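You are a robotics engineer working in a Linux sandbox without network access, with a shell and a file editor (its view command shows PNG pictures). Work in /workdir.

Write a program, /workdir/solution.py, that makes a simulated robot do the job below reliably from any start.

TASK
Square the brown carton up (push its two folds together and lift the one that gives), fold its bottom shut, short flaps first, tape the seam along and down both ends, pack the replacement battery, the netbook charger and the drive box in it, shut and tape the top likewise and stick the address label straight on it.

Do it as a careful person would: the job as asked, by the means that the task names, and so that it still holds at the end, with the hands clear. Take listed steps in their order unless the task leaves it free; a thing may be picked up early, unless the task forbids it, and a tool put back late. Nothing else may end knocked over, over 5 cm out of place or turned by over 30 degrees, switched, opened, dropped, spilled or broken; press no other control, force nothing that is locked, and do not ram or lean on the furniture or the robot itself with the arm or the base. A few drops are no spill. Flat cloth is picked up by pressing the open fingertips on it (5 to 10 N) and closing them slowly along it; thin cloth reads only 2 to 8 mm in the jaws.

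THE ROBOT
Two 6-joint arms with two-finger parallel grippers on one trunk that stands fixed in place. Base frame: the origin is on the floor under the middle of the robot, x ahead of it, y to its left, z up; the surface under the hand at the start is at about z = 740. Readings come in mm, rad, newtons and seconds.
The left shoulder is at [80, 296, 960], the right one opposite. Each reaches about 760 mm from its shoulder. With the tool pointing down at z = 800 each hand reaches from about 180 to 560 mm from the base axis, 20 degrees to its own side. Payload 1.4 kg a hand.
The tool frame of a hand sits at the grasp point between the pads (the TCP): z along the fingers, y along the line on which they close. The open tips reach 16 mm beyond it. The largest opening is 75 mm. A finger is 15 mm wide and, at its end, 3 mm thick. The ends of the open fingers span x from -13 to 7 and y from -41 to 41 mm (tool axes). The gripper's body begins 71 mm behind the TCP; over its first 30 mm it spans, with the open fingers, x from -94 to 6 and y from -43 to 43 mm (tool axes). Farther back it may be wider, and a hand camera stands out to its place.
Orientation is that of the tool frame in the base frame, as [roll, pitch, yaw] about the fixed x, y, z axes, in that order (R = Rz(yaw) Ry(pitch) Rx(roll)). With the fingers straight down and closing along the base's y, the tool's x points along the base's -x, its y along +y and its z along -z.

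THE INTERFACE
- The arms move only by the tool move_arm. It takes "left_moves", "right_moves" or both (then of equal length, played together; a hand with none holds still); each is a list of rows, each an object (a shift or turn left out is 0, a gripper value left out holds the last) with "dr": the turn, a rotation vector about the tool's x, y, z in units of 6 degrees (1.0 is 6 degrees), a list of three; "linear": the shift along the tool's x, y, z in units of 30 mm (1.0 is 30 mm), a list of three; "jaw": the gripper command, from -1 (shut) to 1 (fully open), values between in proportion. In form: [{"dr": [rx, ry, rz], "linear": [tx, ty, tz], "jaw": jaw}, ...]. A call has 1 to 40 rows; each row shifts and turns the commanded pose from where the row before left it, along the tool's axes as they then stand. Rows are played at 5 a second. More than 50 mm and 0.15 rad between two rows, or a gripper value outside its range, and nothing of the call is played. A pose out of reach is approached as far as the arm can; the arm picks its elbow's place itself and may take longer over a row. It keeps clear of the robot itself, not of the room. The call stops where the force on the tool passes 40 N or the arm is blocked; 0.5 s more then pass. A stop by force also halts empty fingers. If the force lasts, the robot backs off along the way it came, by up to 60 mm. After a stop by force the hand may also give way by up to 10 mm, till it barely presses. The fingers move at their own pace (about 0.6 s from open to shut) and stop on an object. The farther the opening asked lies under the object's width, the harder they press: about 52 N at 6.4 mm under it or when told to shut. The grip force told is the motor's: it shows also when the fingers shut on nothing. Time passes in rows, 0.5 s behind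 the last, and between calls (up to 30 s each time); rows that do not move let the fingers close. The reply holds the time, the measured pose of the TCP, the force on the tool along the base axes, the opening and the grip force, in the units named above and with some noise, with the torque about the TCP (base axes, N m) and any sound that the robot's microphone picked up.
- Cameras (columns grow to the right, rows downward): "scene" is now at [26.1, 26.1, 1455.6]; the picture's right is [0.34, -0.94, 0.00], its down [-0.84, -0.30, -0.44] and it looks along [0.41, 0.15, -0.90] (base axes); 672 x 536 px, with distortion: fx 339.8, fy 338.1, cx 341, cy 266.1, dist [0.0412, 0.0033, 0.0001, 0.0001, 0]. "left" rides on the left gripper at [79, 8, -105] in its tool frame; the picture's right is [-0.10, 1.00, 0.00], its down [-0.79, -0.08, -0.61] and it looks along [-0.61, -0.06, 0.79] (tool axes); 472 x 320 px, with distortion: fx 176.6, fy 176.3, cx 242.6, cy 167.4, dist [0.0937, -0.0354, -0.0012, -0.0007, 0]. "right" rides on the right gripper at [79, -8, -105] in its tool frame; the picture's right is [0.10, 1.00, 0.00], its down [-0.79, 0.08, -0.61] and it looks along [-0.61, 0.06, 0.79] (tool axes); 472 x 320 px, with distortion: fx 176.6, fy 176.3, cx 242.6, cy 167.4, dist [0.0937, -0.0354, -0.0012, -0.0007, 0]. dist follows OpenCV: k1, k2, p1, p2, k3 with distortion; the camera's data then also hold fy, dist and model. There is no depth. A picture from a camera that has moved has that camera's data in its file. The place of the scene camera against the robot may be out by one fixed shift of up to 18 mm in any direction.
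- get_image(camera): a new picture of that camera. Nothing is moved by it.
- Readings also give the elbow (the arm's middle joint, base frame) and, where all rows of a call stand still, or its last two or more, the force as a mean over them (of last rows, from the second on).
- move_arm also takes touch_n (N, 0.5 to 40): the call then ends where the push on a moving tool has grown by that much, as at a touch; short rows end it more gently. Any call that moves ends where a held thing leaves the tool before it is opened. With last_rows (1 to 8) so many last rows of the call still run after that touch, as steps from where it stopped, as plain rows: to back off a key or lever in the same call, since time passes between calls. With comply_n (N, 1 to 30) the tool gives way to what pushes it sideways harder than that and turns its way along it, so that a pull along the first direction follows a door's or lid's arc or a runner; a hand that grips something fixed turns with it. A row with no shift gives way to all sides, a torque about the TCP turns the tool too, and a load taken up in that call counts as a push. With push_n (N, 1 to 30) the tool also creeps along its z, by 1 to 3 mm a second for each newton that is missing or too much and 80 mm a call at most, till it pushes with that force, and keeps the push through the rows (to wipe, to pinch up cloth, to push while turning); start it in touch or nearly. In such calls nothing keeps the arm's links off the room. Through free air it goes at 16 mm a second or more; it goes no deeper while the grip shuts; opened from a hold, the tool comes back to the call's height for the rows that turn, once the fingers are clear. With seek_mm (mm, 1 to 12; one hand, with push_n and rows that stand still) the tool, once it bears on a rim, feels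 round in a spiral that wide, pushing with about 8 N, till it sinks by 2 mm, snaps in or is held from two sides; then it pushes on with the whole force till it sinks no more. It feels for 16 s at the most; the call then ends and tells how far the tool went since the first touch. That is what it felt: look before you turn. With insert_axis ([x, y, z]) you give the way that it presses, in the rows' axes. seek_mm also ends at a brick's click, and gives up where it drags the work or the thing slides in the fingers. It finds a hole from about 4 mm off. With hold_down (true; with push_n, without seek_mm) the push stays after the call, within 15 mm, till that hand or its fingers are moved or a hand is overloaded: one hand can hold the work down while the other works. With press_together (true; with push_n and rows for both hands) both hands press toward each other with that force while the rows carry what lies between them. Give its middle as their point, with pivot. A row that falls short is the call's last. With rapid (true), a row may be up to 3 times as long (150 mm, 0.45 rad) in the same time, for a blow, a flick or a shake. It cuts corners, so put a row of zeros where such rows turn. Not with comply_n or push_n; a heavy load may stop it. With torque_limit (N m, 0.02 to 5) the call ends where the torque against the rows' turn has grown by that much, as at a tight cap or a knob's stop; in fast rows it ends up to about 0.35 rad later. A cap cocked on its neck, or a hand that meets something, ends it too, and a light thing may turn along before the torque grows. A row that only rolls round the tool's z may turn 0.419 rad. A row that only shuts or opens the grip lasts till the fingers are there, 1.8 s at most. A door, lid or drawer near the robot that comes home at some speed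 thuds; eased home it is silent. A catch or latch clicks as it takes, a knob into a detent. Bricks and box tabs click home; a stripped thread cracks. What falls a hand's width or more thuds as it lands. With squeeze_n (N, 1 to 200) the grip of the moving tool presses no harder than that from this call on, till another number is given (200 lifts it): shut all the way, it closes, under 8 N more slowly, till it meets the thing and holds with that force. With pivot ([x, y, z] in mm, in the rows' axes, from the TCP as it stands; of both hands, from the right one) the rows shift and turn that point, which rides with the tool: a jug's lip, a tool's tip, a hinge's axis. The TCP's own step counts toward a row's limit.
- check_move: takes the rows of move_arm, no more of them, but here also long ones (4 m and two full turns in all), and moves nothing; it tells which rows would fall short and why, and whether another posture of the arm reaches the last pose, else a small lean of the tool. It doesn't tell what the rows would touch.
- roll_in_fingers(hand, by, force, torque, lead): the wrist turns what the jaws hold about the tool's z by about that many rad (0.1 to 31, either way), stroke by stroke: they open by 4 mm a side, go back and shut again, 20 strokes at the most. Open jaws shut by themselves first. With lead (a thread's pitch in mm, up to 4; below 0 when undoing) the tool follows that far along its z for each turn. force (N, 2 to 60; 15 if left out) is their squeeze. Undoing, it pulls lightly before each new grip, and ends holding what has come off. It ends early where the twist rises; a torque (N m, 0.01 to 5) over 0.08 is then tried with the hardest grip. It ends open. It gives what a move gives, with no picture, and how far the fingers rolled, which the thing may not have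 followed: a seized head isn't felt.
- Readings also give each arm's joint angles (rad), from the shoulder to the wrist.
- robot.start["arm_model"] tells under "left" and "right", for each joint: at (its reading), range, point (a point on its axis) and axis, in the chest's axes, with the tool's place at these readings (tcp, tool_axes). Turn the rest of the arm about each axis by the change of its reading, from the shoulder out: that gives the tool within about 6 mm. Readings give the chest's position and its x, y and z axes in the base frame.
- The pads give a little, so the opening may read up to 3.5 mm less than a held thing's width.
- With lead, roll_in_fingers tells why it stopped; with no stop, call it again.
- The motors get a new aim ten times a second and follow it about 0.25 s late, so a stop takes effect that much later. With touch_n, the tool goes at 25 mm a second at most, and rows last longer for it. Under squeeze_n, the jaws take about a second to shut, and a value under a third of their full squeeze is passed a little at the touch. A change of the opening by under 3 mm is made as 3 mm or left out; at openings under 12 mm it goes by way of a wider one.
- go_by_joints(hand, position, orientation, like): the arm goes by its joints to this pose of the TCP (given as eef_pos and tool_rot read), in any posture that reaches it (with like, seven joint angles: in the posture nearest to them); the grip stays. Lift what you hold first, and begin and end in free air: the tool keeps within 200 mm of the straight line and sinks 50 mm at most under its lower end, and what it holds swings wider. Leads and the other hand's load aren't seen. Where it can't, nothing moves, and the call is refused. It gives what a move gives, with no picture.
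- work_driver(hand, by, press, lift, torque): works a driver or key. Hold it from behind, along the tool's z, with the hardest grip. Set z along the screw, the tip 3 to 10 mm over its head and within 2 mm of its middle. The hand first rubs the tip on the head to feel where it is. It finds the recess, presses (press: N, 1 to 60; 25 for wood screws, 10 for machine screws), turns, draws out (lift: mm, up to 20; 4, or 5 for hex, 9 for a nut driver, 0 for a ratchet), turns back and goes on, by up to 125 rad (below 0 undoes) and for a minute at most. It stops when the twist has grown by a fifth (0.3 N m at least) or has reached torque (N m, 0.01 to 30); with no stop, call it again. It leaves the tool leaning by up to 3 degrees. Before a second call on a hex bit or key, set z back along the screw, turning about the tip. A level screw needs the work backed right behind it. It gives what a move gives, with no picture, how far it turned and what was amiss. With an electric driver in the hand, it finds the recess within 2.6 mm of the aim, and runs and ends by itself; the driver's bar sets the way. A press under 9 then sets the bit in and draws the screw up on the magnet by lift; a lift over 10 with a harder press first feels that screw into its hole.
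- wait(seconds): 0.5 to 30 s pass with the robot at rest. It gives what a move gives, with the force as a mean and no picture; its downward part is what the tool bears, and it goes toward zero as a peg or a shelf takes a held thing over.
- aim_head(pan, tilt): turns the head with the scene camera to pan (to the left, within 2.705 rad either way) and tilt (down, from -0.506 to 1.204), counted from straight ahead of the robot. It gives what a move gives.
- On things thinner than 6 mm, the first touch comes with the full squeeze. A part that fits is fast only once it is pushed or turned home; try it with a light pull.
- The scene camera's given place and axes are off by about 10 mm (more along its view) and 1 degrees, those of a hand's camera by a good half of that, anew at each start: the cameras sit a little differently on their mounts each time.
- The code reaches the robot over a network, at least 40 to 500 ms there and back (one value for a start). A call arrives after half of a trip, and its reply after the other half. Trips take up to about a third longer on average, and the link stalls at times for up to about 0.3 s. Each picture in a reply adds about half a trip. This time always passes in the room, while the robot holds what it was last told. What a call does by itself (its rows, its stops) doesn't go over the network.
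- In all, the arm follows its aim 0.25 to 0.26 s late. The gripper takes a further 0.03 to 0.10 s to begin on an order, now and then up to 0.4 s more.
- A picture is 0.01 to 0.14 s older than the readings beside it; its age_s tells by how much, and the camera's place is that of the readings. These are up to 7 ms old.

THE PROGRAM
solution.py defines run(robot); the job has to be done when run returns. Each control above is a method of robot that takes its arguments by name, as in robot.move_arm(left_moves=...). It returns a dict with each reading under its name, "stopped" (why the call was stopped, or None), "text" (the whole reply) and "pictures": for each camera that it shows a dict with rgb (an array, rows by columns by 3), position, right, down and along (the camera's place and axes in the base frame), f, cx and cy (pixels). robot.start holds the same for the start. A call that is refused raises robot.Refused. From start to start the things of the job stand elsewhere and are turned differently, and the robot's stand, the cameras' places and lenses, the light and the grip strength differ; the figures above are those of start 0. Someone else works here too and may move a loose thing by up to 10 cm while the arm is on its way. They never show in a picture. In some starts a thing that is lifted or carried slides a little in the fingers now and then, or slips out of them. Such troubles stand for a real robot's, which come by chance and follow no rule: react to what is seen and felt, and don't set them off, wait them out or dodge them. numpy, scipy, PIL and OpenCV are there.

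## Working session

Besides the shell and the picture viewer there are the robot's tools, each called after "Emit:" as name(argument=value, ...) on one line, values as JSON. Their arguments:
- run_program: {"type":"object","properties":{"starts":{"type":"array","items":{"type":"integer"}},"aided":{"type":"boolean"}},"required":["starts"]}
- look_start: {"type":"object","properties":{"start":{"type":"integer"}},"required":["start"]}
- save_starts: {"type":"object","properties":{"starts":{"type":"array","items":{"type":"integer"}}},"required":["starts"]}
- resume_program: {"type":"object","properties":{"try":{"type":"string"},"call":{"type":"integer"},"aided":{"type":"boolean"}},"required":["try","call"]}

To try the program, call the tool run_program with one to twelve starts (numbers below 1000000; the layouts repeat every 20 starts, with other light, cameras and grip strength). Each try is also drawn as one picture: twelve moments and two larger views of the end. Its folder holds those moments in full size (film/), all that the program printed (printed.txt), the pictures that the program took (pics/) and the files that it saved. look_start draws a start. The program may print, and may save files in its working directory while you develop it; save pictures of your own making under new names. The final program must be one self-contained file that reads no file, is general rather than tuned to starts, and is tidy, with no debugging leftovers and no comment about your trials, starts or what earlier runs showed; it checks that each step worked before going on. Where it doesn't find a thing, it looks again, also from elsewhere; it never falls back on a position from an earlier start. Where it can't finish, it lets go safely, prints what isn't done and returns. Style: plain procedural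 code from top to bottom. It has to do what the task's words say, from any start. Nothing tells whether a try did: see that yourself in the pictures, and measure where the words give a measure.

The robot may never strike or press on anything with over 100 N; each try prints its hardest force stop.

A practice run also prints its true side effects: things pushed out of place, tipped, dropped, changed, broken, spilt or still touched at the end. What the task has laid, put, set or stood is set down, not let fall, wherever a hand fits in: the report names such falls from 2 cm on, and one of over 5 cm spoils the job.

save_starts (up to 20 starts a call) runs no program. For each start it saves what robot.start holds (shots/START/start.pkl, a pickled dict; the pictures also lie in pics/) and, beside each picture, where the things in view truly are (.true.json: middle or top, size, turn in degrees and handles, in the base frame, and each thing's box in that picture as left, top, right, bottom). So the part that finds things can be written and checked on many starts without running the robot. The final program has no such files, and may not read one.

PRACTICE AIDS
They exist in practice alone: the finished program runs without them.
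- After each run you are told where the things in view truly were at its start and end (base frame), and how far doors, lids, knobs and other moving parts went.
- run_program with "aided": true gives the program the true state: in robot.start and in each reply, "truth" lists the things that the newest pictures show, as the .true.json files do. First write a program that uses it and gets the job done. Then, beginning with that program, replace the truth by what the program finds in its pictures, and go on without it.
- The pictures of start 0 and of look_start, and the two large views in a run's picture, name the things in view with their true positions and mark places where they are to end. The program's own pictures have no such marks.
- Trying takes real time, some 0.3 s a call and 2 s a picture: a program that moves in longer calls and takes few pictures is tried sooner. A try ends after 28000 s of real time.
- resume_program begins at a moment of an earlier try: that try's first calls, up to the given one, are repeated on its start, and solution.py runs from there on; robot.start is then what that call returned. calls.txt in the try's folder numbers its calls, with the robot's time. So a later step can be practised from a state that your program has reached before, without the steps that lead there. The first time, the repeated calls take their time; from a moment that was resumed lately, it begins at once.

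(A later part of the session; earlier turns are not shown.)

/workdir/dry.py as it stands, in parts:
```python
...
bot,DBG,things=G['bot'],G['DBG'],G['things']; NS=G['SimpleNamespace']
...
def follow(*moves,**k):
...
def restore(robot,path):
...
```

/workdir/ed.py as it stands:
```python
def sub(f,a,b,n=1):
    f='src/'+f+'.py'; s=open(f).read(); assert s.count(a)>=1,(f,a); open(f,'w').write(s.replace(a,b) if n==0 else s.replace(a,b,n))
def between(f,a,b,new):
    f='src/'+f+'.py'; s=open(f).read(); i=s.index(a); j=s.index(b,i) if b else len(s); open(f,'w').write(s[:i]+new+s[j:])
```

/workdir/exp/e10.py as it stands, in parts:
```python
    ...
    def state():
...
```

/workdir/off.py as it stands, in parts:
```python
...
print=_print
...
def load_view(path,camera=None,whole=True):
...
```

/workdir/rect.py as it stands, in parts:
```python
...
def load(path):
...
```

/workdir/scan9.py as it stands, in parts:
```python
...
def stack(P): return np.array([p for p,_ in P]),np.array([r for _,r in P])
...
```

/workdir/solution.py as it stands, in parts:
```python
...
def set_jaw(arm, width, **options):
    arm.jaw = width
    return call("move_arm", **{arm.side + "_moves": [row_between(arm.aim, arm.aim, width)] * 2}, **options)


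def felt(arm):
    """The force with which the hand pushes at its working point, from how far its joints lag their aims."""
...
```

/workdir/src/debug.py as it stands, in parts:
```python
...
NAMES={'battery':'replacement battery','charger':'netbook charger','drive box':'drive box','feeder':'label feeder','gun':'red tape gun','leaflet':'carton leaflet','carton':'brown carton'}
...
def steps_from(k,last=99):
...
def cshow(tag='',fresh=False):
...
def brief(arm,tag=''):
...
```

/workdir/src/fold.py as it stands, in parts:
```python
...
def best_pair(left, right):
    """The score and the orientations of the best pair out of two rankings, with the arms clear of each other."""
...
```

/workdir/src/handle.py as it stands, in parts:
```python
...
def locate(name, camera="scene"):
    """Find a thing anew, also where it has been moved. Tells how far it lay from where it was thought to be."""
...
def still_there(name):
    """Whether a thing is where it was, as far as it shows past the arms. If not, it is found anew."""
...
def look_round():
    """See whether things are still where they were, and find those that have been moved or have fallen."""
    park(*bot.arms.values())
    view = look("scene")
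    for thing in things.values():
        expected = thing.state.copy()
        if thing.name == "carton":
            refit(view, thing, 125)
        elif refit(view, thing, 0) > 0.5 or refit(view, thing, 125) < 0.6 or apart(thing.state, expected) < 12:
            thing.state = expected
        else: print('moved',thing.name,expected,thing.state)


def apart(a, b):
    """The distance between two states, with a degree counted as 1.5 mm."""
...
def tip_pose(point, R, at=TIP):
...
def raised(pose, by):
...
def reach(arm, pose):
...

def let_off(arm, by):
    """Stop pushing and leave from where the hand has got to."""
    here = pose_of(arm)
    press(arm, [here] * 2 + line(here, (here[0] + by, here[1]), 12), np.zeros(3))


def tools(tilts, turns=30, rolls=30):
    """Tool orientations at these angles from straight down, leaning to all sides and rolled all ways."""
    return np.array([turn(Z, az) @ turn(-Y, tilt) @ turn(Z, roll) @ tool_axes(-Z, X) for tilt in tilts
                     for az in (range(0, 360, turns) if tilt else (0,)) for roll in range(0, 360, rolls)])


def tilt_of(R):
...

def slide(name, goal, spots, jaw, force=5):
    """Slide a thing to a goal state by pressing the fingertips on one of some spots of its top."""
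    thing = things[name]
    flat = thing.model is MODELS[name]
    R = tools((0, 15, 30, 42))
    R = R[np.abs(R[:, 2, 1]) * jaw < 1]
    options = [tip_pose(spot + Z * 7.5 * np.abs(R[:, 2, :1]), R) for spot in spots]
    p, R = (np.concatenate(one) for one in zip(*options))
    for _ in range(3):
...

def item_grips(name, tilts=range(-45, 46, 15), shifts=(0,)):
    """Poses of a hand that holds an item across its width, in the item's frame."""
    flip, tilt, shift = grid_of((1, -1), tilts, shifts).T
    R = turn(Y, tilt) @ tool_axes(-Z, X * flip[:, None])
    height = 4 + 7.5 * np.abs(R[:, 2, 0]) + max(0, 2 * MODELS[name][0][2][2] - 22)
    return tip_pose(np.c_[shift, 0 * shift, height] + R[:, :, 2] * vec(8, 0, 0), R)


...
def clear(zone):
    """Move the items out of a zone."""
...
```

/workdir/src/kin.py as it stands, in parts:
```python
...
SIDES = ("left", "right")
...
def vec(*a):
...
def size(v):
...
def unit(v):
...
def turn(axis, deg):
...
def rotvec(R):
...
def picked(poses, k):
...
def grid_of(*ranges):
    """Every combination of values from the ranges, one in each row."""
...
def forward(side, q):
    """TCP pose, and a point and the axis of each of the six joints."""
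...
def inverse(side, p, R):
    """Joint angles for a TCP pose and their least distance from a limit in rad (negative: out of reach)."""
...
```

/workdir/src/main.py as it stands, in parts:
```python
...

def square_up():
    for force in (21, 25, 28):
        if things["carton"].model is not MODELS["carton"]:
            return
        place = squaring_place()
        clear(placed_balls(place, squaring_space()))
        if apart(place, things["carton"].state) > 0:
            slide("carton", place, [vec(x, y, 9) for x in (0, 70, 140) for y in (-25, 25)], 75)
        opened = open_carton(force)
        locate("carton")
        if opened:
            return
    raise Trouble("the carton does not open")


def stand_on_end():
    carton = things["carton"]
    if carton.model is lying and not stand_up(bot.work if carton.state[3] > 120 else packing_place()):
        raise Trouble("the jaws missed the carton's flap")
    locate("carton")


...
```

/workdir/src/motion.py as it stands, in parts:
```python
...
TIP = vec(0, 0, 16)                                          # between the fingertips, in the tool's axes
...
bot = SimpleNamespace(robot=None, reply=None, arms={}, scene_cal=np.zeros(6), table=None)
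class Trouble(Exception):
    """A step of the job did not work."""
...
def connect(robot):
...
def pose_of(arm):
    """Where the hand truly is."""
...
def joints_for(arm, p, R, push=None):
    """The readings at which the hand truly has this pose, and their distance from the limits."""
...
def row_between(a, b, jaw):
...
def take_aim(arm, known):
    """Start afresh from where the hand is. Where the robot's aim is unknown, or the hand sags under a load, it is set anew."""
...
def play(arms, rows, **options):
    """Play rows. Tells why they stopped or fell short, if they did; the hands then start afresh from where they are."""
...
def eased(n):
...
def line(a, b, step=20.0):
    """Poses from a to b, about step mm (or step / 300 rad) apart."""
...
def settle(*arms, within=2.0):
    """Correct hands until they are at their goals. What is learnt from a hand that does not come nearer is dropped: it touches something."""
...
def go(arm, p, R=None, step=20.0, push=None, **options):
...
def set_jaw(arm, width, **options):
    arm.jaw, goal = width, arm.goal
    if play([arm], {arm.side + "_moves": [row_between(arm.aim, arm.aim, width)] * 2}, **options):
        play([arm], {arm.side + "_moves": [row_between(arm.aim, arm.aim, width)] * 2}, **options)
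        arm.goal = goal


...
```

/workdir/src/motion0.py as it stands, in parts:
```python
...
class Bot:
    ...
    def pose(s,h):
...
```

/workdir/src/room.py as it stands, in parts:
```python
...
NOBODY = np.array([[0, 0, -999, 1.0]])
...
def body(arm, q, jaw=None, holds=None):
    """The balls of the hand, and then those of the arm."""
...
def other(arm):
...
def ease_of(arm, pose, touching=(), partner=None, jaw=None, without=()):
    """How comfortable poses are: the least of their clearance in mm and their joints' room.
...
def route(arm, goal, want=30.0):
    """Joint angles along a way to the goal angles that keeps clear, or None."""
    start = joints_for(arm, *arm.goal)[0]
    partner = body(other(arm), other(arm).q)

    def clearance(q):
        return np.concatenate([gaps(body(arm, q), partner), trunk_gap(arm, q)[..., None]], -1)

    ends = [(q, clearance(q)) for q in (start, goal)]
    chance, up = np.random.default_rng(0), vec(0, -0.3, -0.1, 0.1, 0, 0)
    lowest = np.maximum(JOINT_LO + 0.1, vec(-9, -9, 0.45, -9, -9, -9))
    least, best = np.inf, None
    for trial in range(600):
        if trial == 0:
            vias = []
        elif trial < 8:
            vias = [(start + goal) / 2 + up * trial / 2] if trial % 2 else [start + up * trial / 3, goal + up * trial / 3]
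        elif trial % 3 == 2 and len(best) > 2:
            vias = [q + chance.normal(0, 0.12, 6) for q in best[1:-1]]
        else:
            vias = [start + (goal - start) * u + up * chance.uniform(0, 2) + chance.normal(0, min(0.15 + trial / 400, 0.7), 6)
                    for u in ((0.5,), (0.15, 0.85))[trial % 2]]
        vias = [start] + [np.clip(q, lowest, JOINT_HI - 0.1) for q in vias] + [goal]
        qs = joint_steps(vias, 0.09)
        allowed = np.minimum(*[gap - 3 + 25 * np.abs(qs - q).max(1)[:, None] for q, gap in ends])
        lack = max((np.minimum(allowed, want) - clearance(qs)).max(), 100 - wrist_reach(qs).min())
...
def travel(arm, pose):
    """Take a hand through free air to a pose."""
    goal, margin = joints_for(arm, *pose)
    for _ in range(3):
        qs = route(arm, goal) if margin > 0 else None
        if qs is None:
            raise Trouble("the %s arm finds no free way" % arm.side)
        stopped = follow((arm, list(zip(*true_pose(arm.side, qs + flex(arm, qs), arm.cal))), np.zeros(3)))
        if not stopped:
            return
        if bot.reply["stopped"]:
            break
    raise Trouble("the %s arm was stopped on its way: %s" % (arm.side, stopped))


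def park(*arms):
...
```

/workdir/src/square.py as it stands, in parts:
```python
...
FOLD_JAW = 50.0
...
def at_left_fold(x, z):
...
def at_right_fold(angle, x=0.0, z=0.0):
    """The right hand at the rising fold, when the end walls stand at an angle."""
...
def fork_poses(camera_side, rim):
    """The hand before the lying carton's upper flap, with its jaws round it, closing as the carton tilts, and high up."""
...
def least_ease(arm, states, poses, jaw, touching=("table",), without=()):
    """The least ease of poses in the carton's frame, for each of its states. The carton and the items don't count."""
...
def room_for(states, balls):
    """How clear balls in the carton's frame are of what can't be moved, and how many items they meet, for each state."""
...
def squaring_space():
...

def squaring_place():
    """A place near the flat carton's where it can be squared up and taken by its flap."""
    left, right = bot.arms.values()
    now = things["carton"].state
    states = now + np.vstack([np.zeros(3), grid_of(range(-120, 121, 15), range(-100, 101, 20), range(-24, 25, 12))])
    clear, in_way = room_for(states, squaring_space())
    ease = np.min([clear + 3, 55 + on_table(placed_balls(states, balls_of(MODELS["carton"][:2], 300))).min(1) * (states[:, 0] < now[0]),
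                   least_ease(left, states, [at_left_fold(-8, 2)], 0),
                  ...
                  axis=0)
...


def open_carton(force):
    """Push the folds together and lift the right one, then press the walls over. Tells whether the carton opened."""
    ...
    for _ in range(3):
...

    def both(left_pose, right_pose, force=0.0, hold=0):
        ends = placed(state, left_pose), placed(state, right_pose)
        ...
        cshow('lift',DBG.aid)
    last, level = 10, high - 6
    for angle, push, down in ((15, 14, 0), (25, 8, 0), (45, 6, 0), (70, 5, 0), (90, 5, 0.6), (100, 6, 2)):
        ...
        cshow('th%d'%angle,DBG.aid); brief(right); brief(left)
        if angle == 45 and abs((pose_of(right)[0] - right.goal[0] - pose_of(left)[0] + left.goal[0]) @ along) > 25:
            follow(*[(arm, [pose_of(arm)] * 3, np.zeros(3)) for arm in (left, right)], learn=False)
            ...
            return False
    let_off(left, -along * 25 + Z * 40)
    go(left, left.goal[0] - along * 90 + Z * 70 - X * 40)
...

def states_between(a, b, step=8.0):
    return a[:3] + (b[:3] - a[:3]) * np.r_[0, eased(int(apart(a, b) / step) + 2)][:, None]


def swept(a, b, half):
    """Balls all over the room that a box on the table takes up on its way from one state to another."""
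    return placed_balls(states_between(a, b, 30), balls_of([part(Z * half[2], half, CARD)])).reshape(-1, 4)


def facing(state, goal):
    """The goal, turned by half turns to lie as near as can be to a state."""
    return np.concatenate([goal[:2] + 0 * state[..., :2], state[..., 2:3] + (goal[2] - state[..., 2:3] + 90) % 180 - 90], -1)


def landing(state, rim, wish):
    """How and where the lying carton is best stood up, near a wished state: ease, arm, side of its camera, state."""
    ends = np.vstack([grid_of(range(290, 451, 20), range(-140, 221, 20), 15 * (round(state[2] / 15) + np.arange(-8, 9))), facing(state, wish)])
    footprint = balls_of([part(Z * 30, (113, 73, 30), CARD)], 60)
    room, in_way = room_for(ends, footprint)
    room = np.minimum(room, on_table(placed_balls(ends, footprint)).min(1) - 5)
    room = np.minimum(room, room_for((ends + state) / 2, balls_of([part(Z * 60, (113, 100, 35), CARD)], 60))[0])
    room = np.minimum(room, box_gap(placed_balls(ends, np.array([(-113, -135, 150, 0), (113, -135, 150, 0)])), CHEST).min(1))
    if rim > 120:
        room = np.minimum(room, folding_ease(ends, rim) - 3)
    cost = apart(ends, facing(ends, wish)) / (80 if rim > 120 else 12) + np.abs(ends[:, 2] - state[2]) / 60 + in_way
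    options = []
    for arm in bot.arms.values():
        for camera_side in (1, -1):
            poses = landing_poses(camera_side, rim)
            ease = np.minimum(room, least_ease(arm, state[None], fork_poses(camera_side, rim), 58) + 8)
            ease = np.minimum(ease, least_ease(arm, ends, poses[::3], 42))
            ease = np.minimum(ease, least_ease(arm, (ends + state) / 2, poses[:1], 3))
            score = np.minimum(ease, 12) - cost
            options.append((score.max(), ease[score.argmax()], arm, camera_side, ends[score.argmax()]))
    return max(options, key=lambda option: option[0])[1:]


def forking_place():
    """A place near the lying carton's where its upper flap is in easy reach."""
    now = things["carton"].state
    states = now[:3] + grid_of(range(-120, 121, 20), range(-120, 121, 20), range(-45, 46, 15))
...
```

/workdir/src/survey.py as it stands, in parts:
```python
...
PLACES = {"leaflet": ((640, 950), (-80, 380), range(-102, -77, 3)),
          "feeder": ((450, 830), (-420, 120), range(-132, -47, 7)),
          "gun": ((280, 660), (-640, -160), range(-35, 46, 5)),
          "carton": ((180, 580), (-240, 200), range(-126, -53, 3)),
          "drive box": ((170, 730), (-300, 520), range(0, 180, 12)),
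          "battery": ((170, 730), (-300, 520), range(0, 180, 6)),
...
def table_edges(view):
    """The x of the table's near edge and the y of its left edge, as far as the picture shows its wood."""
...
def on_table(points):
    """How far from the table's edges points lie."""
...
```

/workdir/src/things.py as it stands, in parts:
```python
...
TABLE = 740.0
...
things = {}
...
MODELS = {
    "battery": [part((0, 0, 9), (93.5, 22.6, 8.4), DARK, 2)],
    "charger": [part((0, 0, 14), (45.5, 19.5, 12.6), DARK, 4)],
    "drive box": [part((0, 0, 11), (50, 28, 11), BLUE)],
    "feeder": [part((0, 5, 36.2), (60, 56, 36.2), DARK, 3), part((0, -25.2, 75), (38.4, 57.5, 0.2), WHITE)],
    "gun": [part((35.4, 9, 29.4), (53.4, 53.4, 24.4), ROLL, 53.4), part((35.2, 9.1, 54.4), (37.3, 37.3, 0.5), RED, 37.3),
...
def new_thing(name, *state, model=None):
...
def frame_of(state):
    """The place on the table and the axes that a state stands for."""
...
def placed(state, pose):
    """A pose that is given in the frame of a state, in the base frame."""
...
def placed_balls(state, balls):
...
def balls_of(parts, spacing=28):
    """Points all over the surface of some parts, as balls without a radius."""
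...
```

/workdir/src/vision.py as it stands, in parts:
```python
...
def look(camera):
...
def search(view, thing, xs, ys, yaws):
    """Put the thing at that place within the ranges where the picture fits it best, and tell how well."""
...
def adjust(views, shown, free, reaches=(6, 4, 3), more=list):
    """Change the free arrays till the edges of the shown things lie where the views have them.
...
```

```bash
cd /workdir && python - <<'E'
from ed import *
sub('motion','''    arm.jaw, goal = width, arm.goal
    if play([arm], {arm.side + "_moves": [row_between(arm.aim, arm.aim, width)] * 2}, **options):
        play([arm], {arm.side + "_moves": [row_between(arm.aim, arm.aim, width)] * 2}, **options)
        arm.goal = goal
''','''    arm.jaw = width
    for _ in range(2):
        if not play([arm], {arm.side + "_moves": [row_between(arm.aim, arm.aim, width)] * 2}, **options):
            break
''')
sub('room','''        if not stopped:
            return
        if bot.reply["stopped"]:
            break
''','''        if not stopped and (np.abs(arm.bias).max() < 0.05 or trial):
            return
        if bot.reply["stopped"]:
            break
        if not stopped:
            take_aim(arm, False)
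''')
sub('room','''    goal, margin = joints_for(arm, *pose)
    for _ in range(3):''','''    goal, margin = joints_for(arm, *pose)
    for trial in range(3):''')
sub('room','''    """Take a hand through free air to a pose."""''','''    """Take a hand through free air to a pose. If it ends far from its aim, the robot's aim is no longer the one assumed."""''')
E
grep -n -B8 -A3 "no free way" runs/081_start37/log.txt; cat off.py; cat src/vision.py
```

```text
225-     near b10/p6:1 b9/p7:2 b10/p7:4 b8/p7:4
226-   s0 l p [375.2  -9.6 801.8] err [ 0.5 -1.1  0.9] [ 0.  0. -0.] felt [0.1 0.1 0.3] F [-5.  4.  1.] w 0.0
227-   s1 l p [376.9 -11.2 773. ] err [ 2.2 -2.6  2.1] [-0.7 -1.  -0.3] felt [-0.5  0.5  0.1] F [0. 1. 3.] w 0.0
228-   s2 l p [414.3 -26.6 777.5] err [ 8.3 -4.9  2.9] [-1.7 -1.2  1.1] felt [0.8 0.9 0.9] F [ 6. -5. -3.] w 0.0
229-#630 out c [402.  -6. 787.] -109.0 n [  0   0 100] ftf:-2 lw:87
230-   true in carton [-0.9 57.2 16. ] -356.2490749466022 0
231-pack charger [-58. -13.] left [np.float64(8.0), np.float64(9.0), np.float64(8.0), np.float64(4.0)]
232-take charger left 39.6
233:Trouble: the left arm finds no free way
234-   in hand charger ('left',) [0.9] [-2.2 -0.   3.  -0.2 -1.2  0.4]
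235-#657  charger true [242.0, 118.0, 754.0] 81.0 0 mine [243.3 114.   81.2]
236-pack charger [-58. -13.] left [np.float64(6.0), np.float64(9.0), np.float64(6.0), np.float64(4.0)]
for f in open('/workdir/parts.txt').read().split()+['debug']: exec(open(f'/workdir/src/{f}.py').read())
print=_print
import sys,glob
from montage import montage
bot.arms={s:SimpleNamespace(side=s,bias=np.zeros(6),drive=np.zeros(6),cal=np.zeros(15),load=None,held=None,holds=(),push=np.zeros(3),point=TIP,jaw=40.,width=40.,q=vec(-0.95,0,1.25,1.2,np.pi/2,0)) for s in SIDES}
L,R=bot.arms['left'],bot.arms['right']
def load_view(path,camera=None,whole=True):
    d=pickle.load(open(path,'rb')); camera=camera or path[:-4].split('_')[-1]
    if whole and 'things' in d: set_world(d)
    else:
        for h,a in bot.arms.items(): vars(a).update({k:v for k,v in d['arms'][h].items() if k!='cal'})
    v=view_from({'pictures':{camera:d['p']}},camera); v.rgb=d['p']['rgb']; v.truth=d.get('truth'); return v
def drawn(view,k=2,shown=None,crop=True):
    im=cv2.resize(view.rgb[:,:,::-1],None,fx=k,fy=k,interpolation=cv2.INTER_CUBIC); mask=open_pixels(view); pose=camera_pose(view); U=[]
    cs=cv2.findContours((cv2.resize(mask,None,fx=k,fy=k)>.99).astype('u1'),cv2.RETR_LIST,cv2.CHAIN_APPROX_SIMPLE)[0]; cv2.drawContours(im,cs,-1,(255,0,255),1)
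    for t in shown or things.values():
        m=edge_marks(view,t,mask,3); e=edge_errors(view,pose,parts_of(t),m)
        for u,e_,w in zip(m.pixels+m.normal*e[:,None],e,m.weight):
            u=(u+.5)*k-.5; U.append(u); cv2.circle(im,tuple((u*16).astype(int)),14,(0,255,0) if abs(e_)<1 and w>.2 else (0,0,255),-1,cv2.LINE_AA,4)
    if crop and U: lo=np.maximum(np.min(U,0)-25,0).astype(int); hi=(np.max(U,0)+25).astype(int); im=im[lo[1]:hi[1],lo[0]:hi[0]]
    return im
def truth_of(run):
    T={}
    for f in sorted(glob.glob(f'/workdir/runs/{run}/*.pkl')):
        for t in pickle.load(open(f,'rb')).get('truth') or []: T[t['name']]=t
    return T

# ---------------------------------------------------------------- seeing

# How brightness, green / blue and red / green change from a part of each kind to what lies round it.
CONTRAST = np.array([(1.2, 0.6, 0.6), (-1.3, 0, 0), (0.8, 11, -18), (0.2, 0.6, -2), (0, 1.8, -0.5), (-2.5, 1.5, 0), (0, -1, -4.5)])


def view_from(reply, camera):
    picture = reply["pictures"][camera]
    rgb = cv2.GaussianBlur(picture["rgb"].astype(np.float32), (0, 0), 0.7) + 8
    view = SimpleNamespace(
        camera=camera, f=vec(picture["f"], picture.get("fy", picture["f"])), c=vec(picture["cx"], picture["cy"]),
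        dist=np.array(picture.get("dist", [0.0] * 5)), position=np.array(picture["position"], float),
        axes=Rot.from_matrix(axes_of(picture["right"], picture["down"], picture["along"])).as_matrix(),
        colours=np.dstack([rgb.mean(2), np.log(rgb[..., 1] / rgb[..., 2]), np.log(rgb[..., 0] / rgb[..., 1])]),
        arms={side: (arm.q + flex(arm, arm.q), arm.width) for side, arm in bot.arms.items()}, nudge=np.zeros(6))
    if camera in SIDES:
        p, R = forward(camera, bot.arms[camera].q)[:2]
        view.position, view.axes = (view.position - p) @ R, R.T @ view.axes
    return view


def look(camera):
    call("wait", seconds=0.5)
    return view_from(call("get_image", camera=camera), camera)


def shifted(pose, by):
    return pose[0] + by[:3], Rot.from_rotvec(by[3:]).as_matrix() @ pose[1]


def camera_pose(view):
    if view.camera == "scene":
        return shifted((view.position, view.axes), bot.scene_cal + view.nudge)
    cal = bot.arms[view.camera].cal
    p, R = true_pose(view.camera, view.arms[view.camera][0], cal)
    position, axes = shifted((view.position, view.axes), cal[9:])
    return shifted((p + R @ position, R @ axes), view.nudge)


def project(view, pose, points):
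    d = (points - pose[0]) @ pose[1]
    x, y = np.moveaxis(d[..., :2] / np.maximum(d[..., 2:], 1e-3), -1, 0)
    k1, k2, p1, p2, k3 = view.dist
    r2 = np.minimum(x * x + y * y, 3.0)
    g = 1 + r2 * (k1 + r2 * (k2 + r2 * k3))
    bent = np.stack([x * g + 2 * p1 * x * y + p2 * (r2 + 2 * x * x), y * g + p1 * (r2 + 2 * y * y) + 2 * p2 * x * y], -1)
    return np.where(x[..., None] ** 2 + y[..., None] ** 2 < 4, view.c + view.f * bent, -99)


def sample(image, pixels, blank=0):
    at = pixels.reshape(-1, 2).astype(np.float32)
    padded = np.resize(at, (len(at) // 1000 + 1, 1000, 2))
    values = cv2.remap(image, padded, None, cv2.INTER_LINEAR, borderValue=blank)
    return values.reshape((-1,) + image.shape[2:])[:len(at)].reshape(pixels.shape[:-1] + image.shape[2:])


def hit_distance(eye, rays, box):
    """How far along unit rays a box is met (infinite where it is not)."""
    start, way = (eye - box[0]) @ box[1], rays @ box[1] + 1e-9
    a, b = (-box[2] - start) / way, (box[2] - start) / way
    enter, leave = np.minimum(a, b).max(-1), np.maximum(a, b).min(-1)
    return np.where((enter < leave) & (leave > 0), enter, np.inf)


def open_pixels(view):
    """1 where the robot itself is not in the picture, else 0."""
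    rows, columns = view.colours.shape[:2]
    grid = np.dstack(np.meshgrid(np.arange(1.5, columns, 4), np.arange(1.5, rows, 4)))
    flat = cv2.undistortPoints(((grid - view.c) / view.f).reshape(-1, 1, 2), np.eye(3), view.dist)[:, 0]
    eye, axes = camera_pose(view)
    rays = unit(np.c_[flat, np.ones(len(flat))]) @ axes.T
    balls = np.vstack([body(bot.arms[side], q, width, holds=()) for side, (q, width) in view.arms.items()])
    to = balls[:, :3] - eye
    balls, to = balls[size(to) > balls[:, 3] + 25], to[size(to) > balls[:, 3] + 25]
    clear = (rays @ to.T < np.sqrt(size(to) ** 2 - (balls[:, 3] + 2) ** 2)).all(1) & np.isinf(hit_distance(eye, rays, CHEST))
    mask = cv2.resize(clear.reshape(grid.shape[:2]).astype(np.float32), (columns, rows))
    return cv2.erode(mask, np.ones((7, 7)), borderValue=0)


def silhouette(piece, eye, spacing):
    """Points round a part as it is seen from the eye, with the outward direction at each."""
    middle, axes, half, _, bevel = piece
    a = np.radians(np.arange(5.625, 360, 11.25))
    ring = np.c_[np.cos(a), np.sin(a)] * bevel + np.sign(np.c_[np.cos(a), np.sin(a)]) * (half[:2] - bevel)
    corners = middle + np.vstack([np.c_[ring, np.full(len(a), z)] for z in (-half[2], half[2])]) @ axes.T
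    d = (corners - eye) @ tool_axes(middle - eye, vec(0.6, 0.7, 0.3))
    hull = cv2.convexHull((1000 * d[:, :2] / np.maximum(d[:, 2:], 1)).astype(np.float32), returnPoints=False)[:, 0]
    start, edge = corners[hull], corners[np.roll(hull, -1)] - corners[hull]
    ends = np.cumsum(size(edge))
    at = np.arange(spacing / 2, ends[-1], spacing)
    i = np.searchsorted(ends, at)
    points = start[i] + edge[i] * (1 - (ends[i] - at) / size(edge[i]))[:, None]
    outward = unit(np.cross(edge[i], points - eye))
    return points, outward * np.sign(((points - middle) * outward).sum(1))[:, None]


def outline(parts, eye, spacing, others=(), inner=False):
    """Visible edge points of a thing's parts: the points, their outward directions and the number of their part.

    Edges of card that are seen against other card count only if inner is set; then it is also told which these are."""
    points, outward = zip(*[silhouette(piece, eye, spacing) for piece in parts])
    number = np.repeat(np.arange(len(parts)), [len(p) for p in points])
    points, outward = np.vstack(points), np.vstack(outward)
    kinds, faces = (np.array([piece[i] for piece in parts])[number] for i in (3, 1))
    rays, far = unit(points + 4 * outward - eye), size(points - eye)
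    keep, within = kinds != UNSEEN, np.zeros(len(points), bool)
    for k, piece in enumerate(list(parts) + list(others)):
        met = hit_distance(eye, rays, (piece[0], piece[1], piece[2] - piece[4] * vec(0.12, 0.12, 0)))
        met[number == k] = np.inf
        flush = (np.abs(faces[:, :, 2] @ piece[1][:, 2]) > 0.95) & (met < far + 25)
        alike = (kinds == piece[3]) & np.isfinite(met)
        keep &= np.where(alike, inner & (kinds == CARD) & ~flush & (met > far - 5), met > far - 1)
        within |= alike
    return (points[keep], outward[keep], number[keep], within[keep])[:3 + inner]


def contrast(view, pose, parts, points, outward, number, mask, wood=None):
    """How much the picture looks like an edge at each point, from -1 to 1, and how far the point is in view."""
    narrow = np.array([piece[2][:2].min() for piece in parts])[number, None]
    depth = np.minimum(narrow, 5 + narrow / 14)
    inside, outside = project(view, pose, points - outward * depth), project(view, pose, points + outward * np.maximum(depth, 6))
    inner, outer = sample(view.colours, inside, 1), sample(view.colours, outside, 1)
    weights, seen = CONTRAST[[parts[k][3] for k in number]], sample(mask, inside)
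    fits = [np.clip((differ(inner, around) * weights).sum(-1), -1, 1) for around in (outer, outer if wood is None else wood)]
    return (fits[0] + fits[1]) / 2 * seen, seen


def differ(inner, outer):
    change = outer - inner
    change[..., 0] = np.log(np.maximum(outer[..., 0], 1) / np.maximum(inner[..., 0], 1))
    return change


def wood_colour(view, pose, mask):
    pixels = project(view, pose, np.dstack(np.meshgrid(np.arange(250, 620, 10.0), np.arange(-500, 280, 10.0), TABLE)).reshape(-1, 3))
    pixels = pixels[sample(mask, pixels) > 0.99]
    return np.median(sample(view.colours, pixels), axis=0) if len(pixels) > 600 else None


def other_parts(thing):
    return [piece for t in things.values() if t is not thing for piece in parts_of(t)]


def search(view, thing, xs, ys, yaws):
    """Put the thing at that place within the ranges where the picture fits it best, and tell how well."""
    pose, mask, best = camera_pose(view), open_pixels(view), (-1.0, thing.state)
    for piece in other_parts(thing):
        cv2.fillConvexPoly(mask, project(view, pose, silhouette(piece, pose[0], 5)[0]).round().astype(np.int32), 0)
    wood = wood_colour(view, pose, mask)
    tiles = [np.array_split(np.arange(*span, 5.0), np.ceil((span[1] - span[0]) / 170)) for span in (xs, ys)]
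    for tile in [np.dstack(np.meshgrid(x, y, 0.0)).reshape(-1, 3) for x in tiles[0] for y in tiles[1]]:
        middle = tile.mean(0)
        for yaw in yaws:
            parts = parts_of(thing, np.r_[middle[:2], yaw, thing.state[3:]])
            points, outward, number = outline(parts, pose[0], max(p[2].max() for p in parts) / 5)
            fit, seen = contrast(view, pose, parts, points + (tile - middle)[:, None], outward, number, mask, wood)
            score = fit.sum(1) / np.maximum(seen.sum(1), 0.7 * len(points))
            if score.max() > best[0]:
                best = score.max(), np.r_[tile[score.argmax(), :2], yaw, thing.state[3:]]
    thing.state = best[1]
    return best[0]


def edge_marks(view, thing, mask, reach):
    """Where the picture shows the thing's edges, looking up to reach pixels from where they should be."""
    pose, parts = camera_pose(view), parts_of(thing)
    spacing = 4.5 * size(parts[0][0] - pose[0]) / view.f[0]
    edges = outline(parts, pose[0], spacing, other_parts(thing), True)
    points, outward, number, within = (one[sample(mask, project(view, pose, edges[0])) > 0.99] for one in edges)
    pixels = project(view, pose, points)
    along = unit(project(view, pose, points + unit(np.cross(outward, points - pose[0]))) - pixels)
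    normal = along[:, ::-1] * vec(1, -1)
    normal *= np.sign(((project(view, pose, points + outward) - pixels) * normal).sum(1))[:, None]
    offsets = np.arange(-reach - 1, reach + 2)
    profile = sum(sample(view.colours, (pixels + k * along)[:, None] + offsets[:, None] * normal[:, None], 1) for k in (-1.5, 0, 1.5)) / 3
    change = profile[:, 2:] - profile[:, :-2]
    change[..., 0] /= maximum_filter1d(profile[..., 0], 9, axis=1)[:, 1:-1] + 1
    strength = (change * CONTRAST[[parts[k][3] for k in number], None].reshape(-1, 1, 3)).sum(-1)
    card = np.array([parts[k][3] == CARD for k in number], bool)
    strength[card] = np.maximum(strength[card] * ~within[card, None], 1.3 * np.abs(change[card, :, 0]))
    peak = np.pad((strength[:, 1:-1] >= strength[:, :-2]) & (strength[:, 1:-1] >= strength[:, 2:]), ((0, 0), (1, 1)))
    k = np.clip((peak * strength * np.exp(-(offsets[1:-1] / reach) ** 2)).argmax(1), 1, 2 * reach - 1)
    before, top, after = (strength[np.arange(len(k)), k + i] for i in (-1, 0, 1))
    shift = k - reach + np.clip((before - after) / np.minimum(2 * (before - 2 * top + after), -1e-6), -1, 1)
    weight = np.clip((top - 0.08) / 0.25, 0, 1) * peak[np.arange(len(k)), k]
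    own = np.array([(point - parts[k][0]) @ parts[k][1] for point, k in zip(points, number)]).reshape(-1, 3)
    return SimpleNamespace(own=own, number=number, pixels=pixels + shift[:, None] * normal, normal=normal, weight=weight)


def edge_errors(view, pose, parts, marks):
    middles, axes = (np.array([p[i] for p in parts])[marks.number] for i in (0, 1))
    return ((project(view, pose, middles + apply(axes, marks.own)) - marks.pixels) * marks.normal).sum(1)


def adjust(views, shown, free, reaches=(6, 4, 3), more=list):
    """Change the free arrays till the edges of the shown things lie where the views have them.

    Each entry of free is (array, expected values, their spread); more gives further errors to make small.
    Tells the share of edges that fit in each view."""
    expected, spread = (np.concatenate([np.broadcast_to(f[i], f[0].shape) for f in free]) for i in (1, 2))

    def errors(x):
        for (array, _, _), values in zip(free, np.split(expected + x * spread, np.cumsum([len(f[0]) for f in free]))):
            array[:] = values
        parts = [parts_of(thing) for thing in shown]
        return [np.concatenate([edge_errors(view, pose, p, m) for p, m in zip(parts, row)])
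                for view, pose, row in zip(views, map(camera_pose, views), marks)] + [np.ravel(more())]

    x = (np.concatenate([f[0] for f in free]) - expected) / spread
    for reach in reaches:
        marks = [[edge_marks(view, thing, mask, reach) for thing in shown] for view, mask in zip(views, map(open_pixels, views))]
        weights = [np.concatenate([m.weight for m in row]) for row in marks] + [np.full(np.size(more()), 30.0)]
        e = np.concatenate(errors(x))
        slope = np.column_stack([(np.concatenate(errors(x + 1e-3 * step)) - e) / 1e-3 for step in np.eye(len(x))])
        change = np.zeros(len(x))
        for scale in np.geomspace(reach, max(0.5, reach / 6), 8):
            w = np.concatenate(weights) / (1 + ((e + slope @ change) / scale) ** 2)
            change = -np.linalg.solve(slope.T @ (slope * w[:, None]) + np.eye(len(x)), slope.T @ (e * w) + x)
        x = x + change
        left = errors(x)
    return [((np.abs(e) < 1) & (w > 0.2)).sum() / max(len(e), 20) for e, w in zip(left[:-1], weights)]
```

```bash
cd /workdir && python - <<'E'
from ed import *
sub('vision','''            score = fit.sum(1) / np.maximum(seen.sum(1), 0.7 * len(points))
''','''            score = fit.sum(1) / np.maximum(seen.sum(1), 0.7 * len(points))
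            score[on_table(parts[0][0] + tile - middle) < parts[0][2][:2].min() / 2 - 20] = -1
''')
sub('survey','''        view = look("scene")
        for name in [name for name in PLACES if name not in found]:''','''        view = look("scene")
        bot.table = bot.table or table_edges(view)
        for name in [name for name in PLACES if name not in found]:''')
sub('room','''        elif trial % 3 == 2 and len(best) > 2:''','''        elif trial % 6 == 3:
            vias = [lifted(start), lifted(goal)]
            vias.insert(1, (vias[0] + vias[1]) / 2 + up * chance.uniform(0, 2))
        elif trial % 3 == 2 and len(best) > 2:''')
sub('room','''    ends = [(q, clearance(q)) for q in (start, goal)]
''','''    def lifted(q):
        p, R = forward(arm.side, q)[:2]
        return inverse(arm.side, p + chance.uniform((-20, -30, 20), (60, 30, 140)), R)[0]

    ends = [(q, clearance(q)) for q in (start, goal)]
''')
E
cat > t60.py <<'E'
exec(open('off.py').read())
import re
for f in sys.argv[1:]:
    v=load_view(f,'scene',whole=False); things.clear(); bot.scene_cal=np.zeros(6); bot.table=table_edges(v); T={t['name']:t for t in v.truth or []}; out=[]
    for name in PLACES:
        thing=new_thing(name,0,0,0); s=search(v,thing,*PLACES[name])
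        if s>0.42:
            adjust([v],[thing],[(thing.state,thing.state.copy(),15.0)]); t=T.get(NAMES[name])
            out.append('%s %.2f %s'%(name[:3],s,'?' if t is None else '%d/%d'%(size(thing.state[:2]-t['centre'][:2]),(thing.state[2]-t['yaw']+90)%180-90)))
        else: del things[name]; out.append('%s %.2f MISS'%(name[:3],s))
    print(f.split('/')[1],np.round(bot.table),' | '.join(out))
E
export OMP_NUM_THREADS=1 OPENBLAS_NUM_THREADS=1; ls runs/081_start21/*scene.pkl | head -3; ls runs/044_start0/ | head -30; ls shots | head -30; ls shots/0 shots/0/pics
```

```text
runs/081_start21/v005_scene.pkl
runs/081_start21/v065_scene.pkl
runs/081_start21/v068_scene.pkl
T.pkl
calls.txt
film
film.png
left0.pkl
left0.png
left1.pkl
left1.png
left2.pkl
left2.png
left3.pkl
left3.png
left4.pkl
left4.png
left5.pkl
left5.png
left6.pkl
left6.png
left7.pkl
left7.png
left8.pkl
left8.png
pics
printed.txt
right0.pkl
right0.png
right1.pkl
right1.png
right2.pkl
right2.png
0
1
10
11
12
13
14
15
16
17
18
19
2
3
4
5
6
7
8
9
shots/0:
pics
start.pkl

shots/0/pics:
000_left.json
000_left.png
000_left.true.json
000_right.json
000_right.png
000_right.true.json
000_scene.json
000_scene.png
000_scene.true.json
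```

```bash
cd /workdir && export OMP_NUM_THREADS=1 OPENBLAS_NUM_THREADS=1; (python t60.py $(for d in runs/081_*; do ls $d/v00*scene.pkl | head -1; done) > tmp/a.txt 2>&1 &  python t60.py runs/044_*/scene0.pkl > tmp/b.txt 2>&1; wait); cat tmp/a.txt tmp/b.txt
```

```text
081_start21 [310. 455.] lea 0.95 ? | fee 0.89 ? | gun 0.98 ? | car 0.56 32/0 | dri 0.81 28/0 | bat 0.96 26/1 | cha 0.97 25/1
081_start22 [205. 380.] lea 0.93 ? | fee 0.75 ? | gun 0.96 23/0 | car 0.56 22/0 | dri 0.86 30/0 | bat 0.92 25/0 | cha 0.97 23/0
081_start29 [200. 310.] lea 0.94 ? | fee 0.91 ? | gun 0.99 ? | car 0.71 15/0 | dri 0.84 20/1 | bat 0.94 12/0 | cha 0.89 13/0
081_start31 [275. 270.] lea 0.91 ? | fee 0.91 ? | gun 0.92 ? | car 0.60 19/-1 | dri 0.83 9/0 | bat 0.89 7/-1 | cha 0.94 11/0
081_start32 [200. 475.] lea 0.98 ? | fee 0.93 ? | gun 0.96 ? | car 0.80 6/1 | dri 0.88 8/0 | bat 0.96 6/0 | cha 0.98 6/0
081_start37 [205. 310.] lea 0.90 ? | fee 0.85 ? | gun 0.91 26/0 | car 0.60 10/0 | dri 0.90 10/0 | bat 0.96 5/0 | cha 0.93 15/1
044_start0 [200. 465.] lea 0.89 ? | fee 0.90 ? | gun 0.96 ? | car 0.73 11/0 | dri 0.89 6/0 | bat 0.81 10/0 | cha 0.99 8/1
044_start1 [290. 450.] lea 0.93 ? | fee 0.87 ? | gun 0.98 ? | car 0.55 8/0 | dri 0.80 11/0 | bat 0.95 13/1 | cha 0.97 15/2
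044_start11 [285. 255.] lea 0.95 ? | fee 0.92 ? | gun 0.97 ? | car 0.53 9/1 | dri 0.85 9/0 | bat 0.91 10/0 | cha 0.95 10/1
044_start12 [210. 460.] lea 0.92 ? | fee 0.90 ? | gun 0.91 ? | car 0.79 11/0 | dri 0.88 8/0 | bat 0.93 16/0 | cha 0.98 13/-1
044_start13 [200. 420.] lea 0.94 ? | fee 0.90 ? | gun 0.95 ? | car 0.74 8/0 | dri 0.84 9/0 | bat 0.95 4/0 | cha 0.99 8/0
044_start17 [205. 325.] lea 0.93 ? | fee 0.92 ? | gun 0.96 27/0 | car 0.57 17/0 | dri 0.87 13/1 | bat 0.99 13/0 | cha 0.96 18/1
044_start2 [200. 355.] lea 0.95 ? | fee 0.80 ? | gun 0.97 5/-1 | car 0.73 6/0 | dri 0.86 10/-1 | bat 0.95 13/0 | cha 0.99 11/0
044_start4 [205. 335.] lea 0.96 ? | fee 0.92 ? | gun 0.98 23/0 | car 0.77 15/1 | dri 0.86 17/1 | bat 0.82 12/1 | cha 0.98 13/0
044_start5 [204. 375.] lea 0.93 ? | fee 0.86 ? | gun 0.97 ? | car 0.61 11/0 | dri 0.86 3/0 | bat 0.89 10/0 | cha 0.98 10/0
044_start6 [250. 270.] lea 0.94 ? | fee 0.93 ? | gun 0.97 ? | car 0.74 10/0 | dri 0.86 20/-1 | bat 0.90 20/0 | cha 0.94 15/0
044_start8 [200. 425.] lea 0.91 ? | fee 0.91 ? | gun 0.97 ? | car 0.72 ? | dri 0.82 3/0 | bat 0.97 6/1 | cha 0.98 4/0
044_start9 [205. 320.] lea 0.94 ? | fee 0.83 ? | gun 0.96 ? | car 0.82 9/0 | dri 0.84 8/0 | bat 0.95 6/0 | cha 0.90 7/0
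```

```bash
cd /workdir && python - <<'E'
from ed import *
between('handle','def let_off(arm, by):','def tools(','''def leave(*moves):
    """Stop pushing and leave from where the hands have got to. Each move is an arm and its shift."""
    poses = [pose_of(arm) for arm, _ in moves]
    follow(*[(arm, [(p, R)] * 2 + line((p, R), (p + by, R), 12), np.zeros(3)) for (arm, by), (p, R) in zip(moves, poses)], learn=False)


def let_off(arm, by):
    leave((arm, by))


''')
between('handle','def slide(name, goal, spots, jaw, force=5):','def item_grips(','''def states_between(a, b, step=8.0):
    return a[:3] + (b[:3] - a[:3]) * np.r_[0, eased(int(apart(a, b) / step) + 2)][:, None]


def rub(moves, force):
    """Press fingertips on a thing, take it along and leave it. Each move is an arm and its poses."""
    def nearer(arm, end):
        p, R = pose_of(arm)
        return arm.goal[0] + (end[0] - p) * vec(1, 1, 0), turn(Z, np.degrees(rotvec(end[1] @ R.T)[2])) @ arm.goal[1]

    follow(*[(arm, line(arm.goal, raised(path[0], 8), 10)) for arm, path in moves])
    follow(*[(arm, line(arm.goal, path[0], 4) + path[:1] * 2, -Z * force) for arm, path in moves], learn=False)
    follow(*[(arm, path, (unit(path[-1][0] - path[0][0] + 1e-6) / 2 - Z) * force) for arm, path in moves], learn=False)
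    for _ in range(2):
        follow(*[(arm, line(arm.goal, nearer(arm, path[-1]), 4), arm.push) for arm, path in moves], learn=False)
    follow(*[(arm, [pose_of(arm)] * 2, -Z * force * 0.8) for arm, _ in moves], learn=False)
    leave(*[(arm, Z * 50) for arm, _ in moves])


def on_spots(spots, R):
    """The poses of all these orientations with the lowest edge of the fingertips on each of some spots."""
    return tuple(np.concatenate(one) for one in zip(*[tip_pose(spot + Z * 7.5 * np.abs(R[:, 2, :1]), R) for spot in spots]))


def slide(name, goal, spots, jaw, force=5):
    """Slide a thing to a goal state by pressing the fingertips on one of some spots of its top."""
    thing = things[name]
    flat = thing.model is MODELS[name]
    R = tools((0, 15, 30, 42))
    poses = on_spots(spots, R[np.abs(R[:, 2, 1]) * jaw < 1])
    for _ in range(3):
        ends = placed(np.array([thing.state[:3], goal[:3]])[:, None], poses)
        ease = {side: np.min([ease_of(arm, raised(ends, z), (name, "table"), NOBODY, jaw) for z in (0, 50)], axis=(0, 1)).clip(None, 20) - tilt_of(poses[1]) / 8
                for side, arm in bot.arms.items()}
        arm = bot.arms[max(SIDES, key=lambda side: ease[side].max())]
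        pose = picked(poses, ease[arm.side].argmax())
        if ease[arm.side].max() < -4:
            raise Trouble("the %s is out of reach" % name)
        park(other(arm))
        arm.jaw = jaw
        reach(arm, raised(placed(thing.state, pose), 50))
        if locate(name, arm.side) > 25 if flat else not still_there(name):
            continue
        rub([(arm, [placed(state, pose) for state in states_between(thing.state, goal)])], force)
        thing.state[:3] = goal[:3]; cshow('slid',DBG.aid)
        locate(name, arm.side if flat else "scene")
        if apart(thing.state, goal) < 14:
            break


''')
between('square','def states_between(a, b, step=8.0):','def swept(','')
sub('square','def open_carton(force):','''def shove(goal):
    """Slide and turn the flat carton with the shut fingers of both hands pressed on it. The hands themselves don't turn."""
    carton, rankings = things["carton"], []
    for arm, xs in zip(bot.arms.values(), ((-70, -30, 10), (130, 170, 210))):
        p, R = on_spots(grid_of(xs, (-28, 28), (9,)), tools((0, 15, 30), 45, 45))
        poses = placed(np.array([carton.state, goal]), (p[:, None], R[:, None]))[0], np.stack([frame_of(carton.state)[1] @ R] * 2, 1)
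        ease = np.min([ease_of(arm, raised(poses, z), ("carton", "table"), NOBODY, 0) for z in (0, 50)], axis=(0, 2))
        score = ease.clip(None, 22) - tilt_of(R) / 6 - np.abs(p[:, 0] - xs[1]) / 40
        best = np.argsort(-score)[:40]
        rankings.append(([(p[k], R[k]) for k in best], score[best], body(arm, joints_for(arm, *picked(poses, best))[0], 0)))
    score, poses = best_pair(*rankings)
    print('shove',carton.state,goal,round(score),[(p.round(),tilt_of(R).round()) for p,R in poses])
    if score < -4:
        raise Trouble("the flat carton is out of reach")
    for arm, pose in zip(bot.arms.values(), poses):
        arm.jaw = 0
        reach(arm, raised(placed(carton.state, pose), 50))
    if locate("carton", "right") < 25:
        rub([(arm, [(placed(state, pose)[0], arm.goal[1]) for state in states_between(carton.state, goal)])
             for arm, pose in zip(bot.arms.values(), poses)], 5)
        carton.state[:] = goal; cshow('shoved',DBG.aid)
        locate("carton", "right")


def open_carton(force):''')
between('square','def squaring_place():','def shove(','''def squaring_ease(states):
    """How well the flat carton can be squared up and taken by its flap in each of some states, and how many items are in the way."""
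    left, right = bot.arms.values()
    clear, in_way = room_for(states, squaring_space())
    return np.min([clear + 3, least_ease(left, states, [at_left_fold(-8, 2)], 0),
                   least_ease(right, states, [at_right_fold(angle, 6, 8) for angle in (0, 45, 90, 138)], FOLD_JAW),
                   6 + np.maximum(least_ease(right, states, fork_poses(1, 161)[1::3], 58), least_ease(left, states, fork_poses(-1, 161)[1::3], 58))],
                  axis=0), in_way


def squaring_place():
    """A place near the flat carton's where it can be squared up. It is not drawn far over the table's edge."""
    now = things["carton"].state
    states = now + np.vstack([np.zeros(3), grid_of(range(-120, 121, 15), range(-100, 101, 20), range(-24, 25, 12))])
    ease, in_way = squaring_ease(states)
    ease = np.minimum(ease, 55 + on_table(placed_balls(states, balls_of(MODELS["carton"][:2], 300))).min(1) * (states[:, 0] < now[0]))
    score = np.minimum(ease, 18) - 2 * in_way - apart(states, now) / 25 - 3 * (apart(states, now) > 0)
    return states[score.argmax()]


''')
between('main','def square_up():','def stand_on_end','''def square_up():
    carton = things["carton"]
    for force in (21, 25, 28):
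        if things["carton"].model is not MODELS["carton"]:
            return
        for _ in range(3):
            place = squaring_place()
            clear(placed_balls(place, squaring_space()))
            if apart(place, carton.state) < 1:
                break
            shove(place)
            if apart(place, carton.state) < 12:
                break
        opened = open_carton(force)
        locate("carton")
        if opened:
            return
    raise Trouble("the carton does not open")


''')
between('square','''    def both(left_pose, right_pose, force=0.0, hold=0):''','''    last, level = 10, high - 6''','''    def both(left_pose, right_pose, force=0.0, hold=0, down=0):
        ends = placed(state, left_pose), placed(state, right_pose)
        follow(*[(arm, line(arm.goal, end, 4) + [end] * hold, along * force * way - Z * down)
                 for arm, end, way in zip((left, right), ends, (1, -1))], learn=False, rest=2)

    def height(arm):
        p, R = pose_of(arm)
        return (p + R @ arm.point)[2] - TABLE

    def closed_in():
        """By how much the hands are nearer each other than they would be on the folds."""
        return (right.goal[0] - pose_of(right)[0] - left.goal[0] + pose_of(left)[0]) @ along

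    def give_up():
        follow(*[(arm, [pose_of(arm)] * 3, np.zeros(3)) for arm in (left, right)], learn=False)
        go(right, *placed(state, at_right_fold(0, 5, high)), step=6, learn=False)
        leave((right, along * 12 + Z * 45), (left, -along * 12 + Z * 45))
        right.point = TIP
        return False

    follow((left, line(left.goal, placed(state, at_left_fold(-7, 15)), 10)), (right, line(right.goal, placed(state, at_right_fold(0, 7, 15)), 10)))
    settle(left, right)
    both(at_left_fold(-8, -7), at_right_fold(0, 8, -8)); print('   touch0',height(left),height(right))
    both(at_left_fold(-8, -7), at_right_fold(0, 8, -8), 0, 2, 3); print('   touch3',height(left),height(right)); brief(left); brief(right)
    low, high = height(left) + 1.5, height(right) + 8
    both(at_left_fold(-7, low + 3), at_right_fold(0, 7, high + 3))
    both(at_left_fold(-6, low), at_right_fold(0, 6, high))
    settle(left, right, within=1.0); print('   at',height(left),height(right))
    for push, lift in ((6, 0), (force - 1, 0), (force, 10), (force, 20)):
        both(at_left_fold(0, low), at_right_fold(0, 0, high + lift), push, 2)
        cshow('lift %.0f h %.1f %.1f'%(closed_in(),height(left),height(right)),DBG.aid)
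        if closed_in() > 25:
            return give_up()
''')
between('square','''        if angle == 45 and abs(''','''    let_off(left, -along * 25''','''        if angle == 45 and abs(closed_in()) > 25:
            return give_up()
''')
E
cat > exp/k4.py <<'E'
def run(robot):
    import glob
    cks={29:'081_start29/ck_2',31:'081_start31/ck_2',32:'081_start32/ck_2'}
    restore(robot,cks[WHICH]); DBG.aid=True
    steps_from(2,3)
E
for w in 29; do (echo "WHICH=$w"; cat exp/k4.py) > exp/k4w.py; done; ./mk.sh exp/k4w.py; cat mk.sh; export OMP_NUM_THREADS=1 OPENBLAS_NUM_THREADS=1; timeout 500 python dry.py 2>&1 | tail -30
```

```text
#!/bin/bash
(for f in $(cat parts.txt); do cat src/$f.py; done; cat src/debug.py "$@") > solution.py
===== 2 square the carton up t None
shove [295.7 -16.3 -72.9] [325.7 -16.3 -84.9] 22 [(array([-30.,  28.,  25.]), np.float64(0.0)), (array([170., -28.,  25.]), np.float64(0.0))]
   touch0 -7.009254584094606 -7.978794732350934
   touch3 -6.989643958734632 -7.99063529674595
   at -5.498356391579591 0.03056097817295722
===== 3 stand it bottom up t None
landing 13.399090555314704 right 1 [390.   0. -75.]
3
The carton is done
dry end, calls 182 cpu 5
```

```bash
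cd /workdir && cat >> src/debug.py <<'E'
def auto(robot,count=99,aid=True):
    import glob
    connect(robot); q=np.r_[bot.arms['left'].q,bot.arms['right'].q]; best=(9,None)
    for f in sorted(glob.glob('/workdir/runs/*/ck_*.pkl')):
        if f.split('/')[3]<'081': continue
        d=pickle.load(open(f,'rb')); e=np.abs(np.r_[d['arms']['left']['q'],d['arms']['right']['q']]-q).max()
        if e<=best[0]: best=e,f
    path=best[1][14:-4]; print('resuming',path,best[0]); restore(robot,path); DBG.aid='truth' in robot.start
    k=path.split('ck_')[1]; k=0 if k=='survey' else int(k); steps_from(k,k+count-1)
E
echo 'def run(robot): auto(robot,2)' > exp/k4.py; ./mk.sh exp/k4.py; grep -h "checkpoint 2 " runs/081_start{29,31,32}/log.txt
```

```text
== checkpoint 2 call 136
== checkpoint 2 call 142
== checkpoint 2 call 141
```

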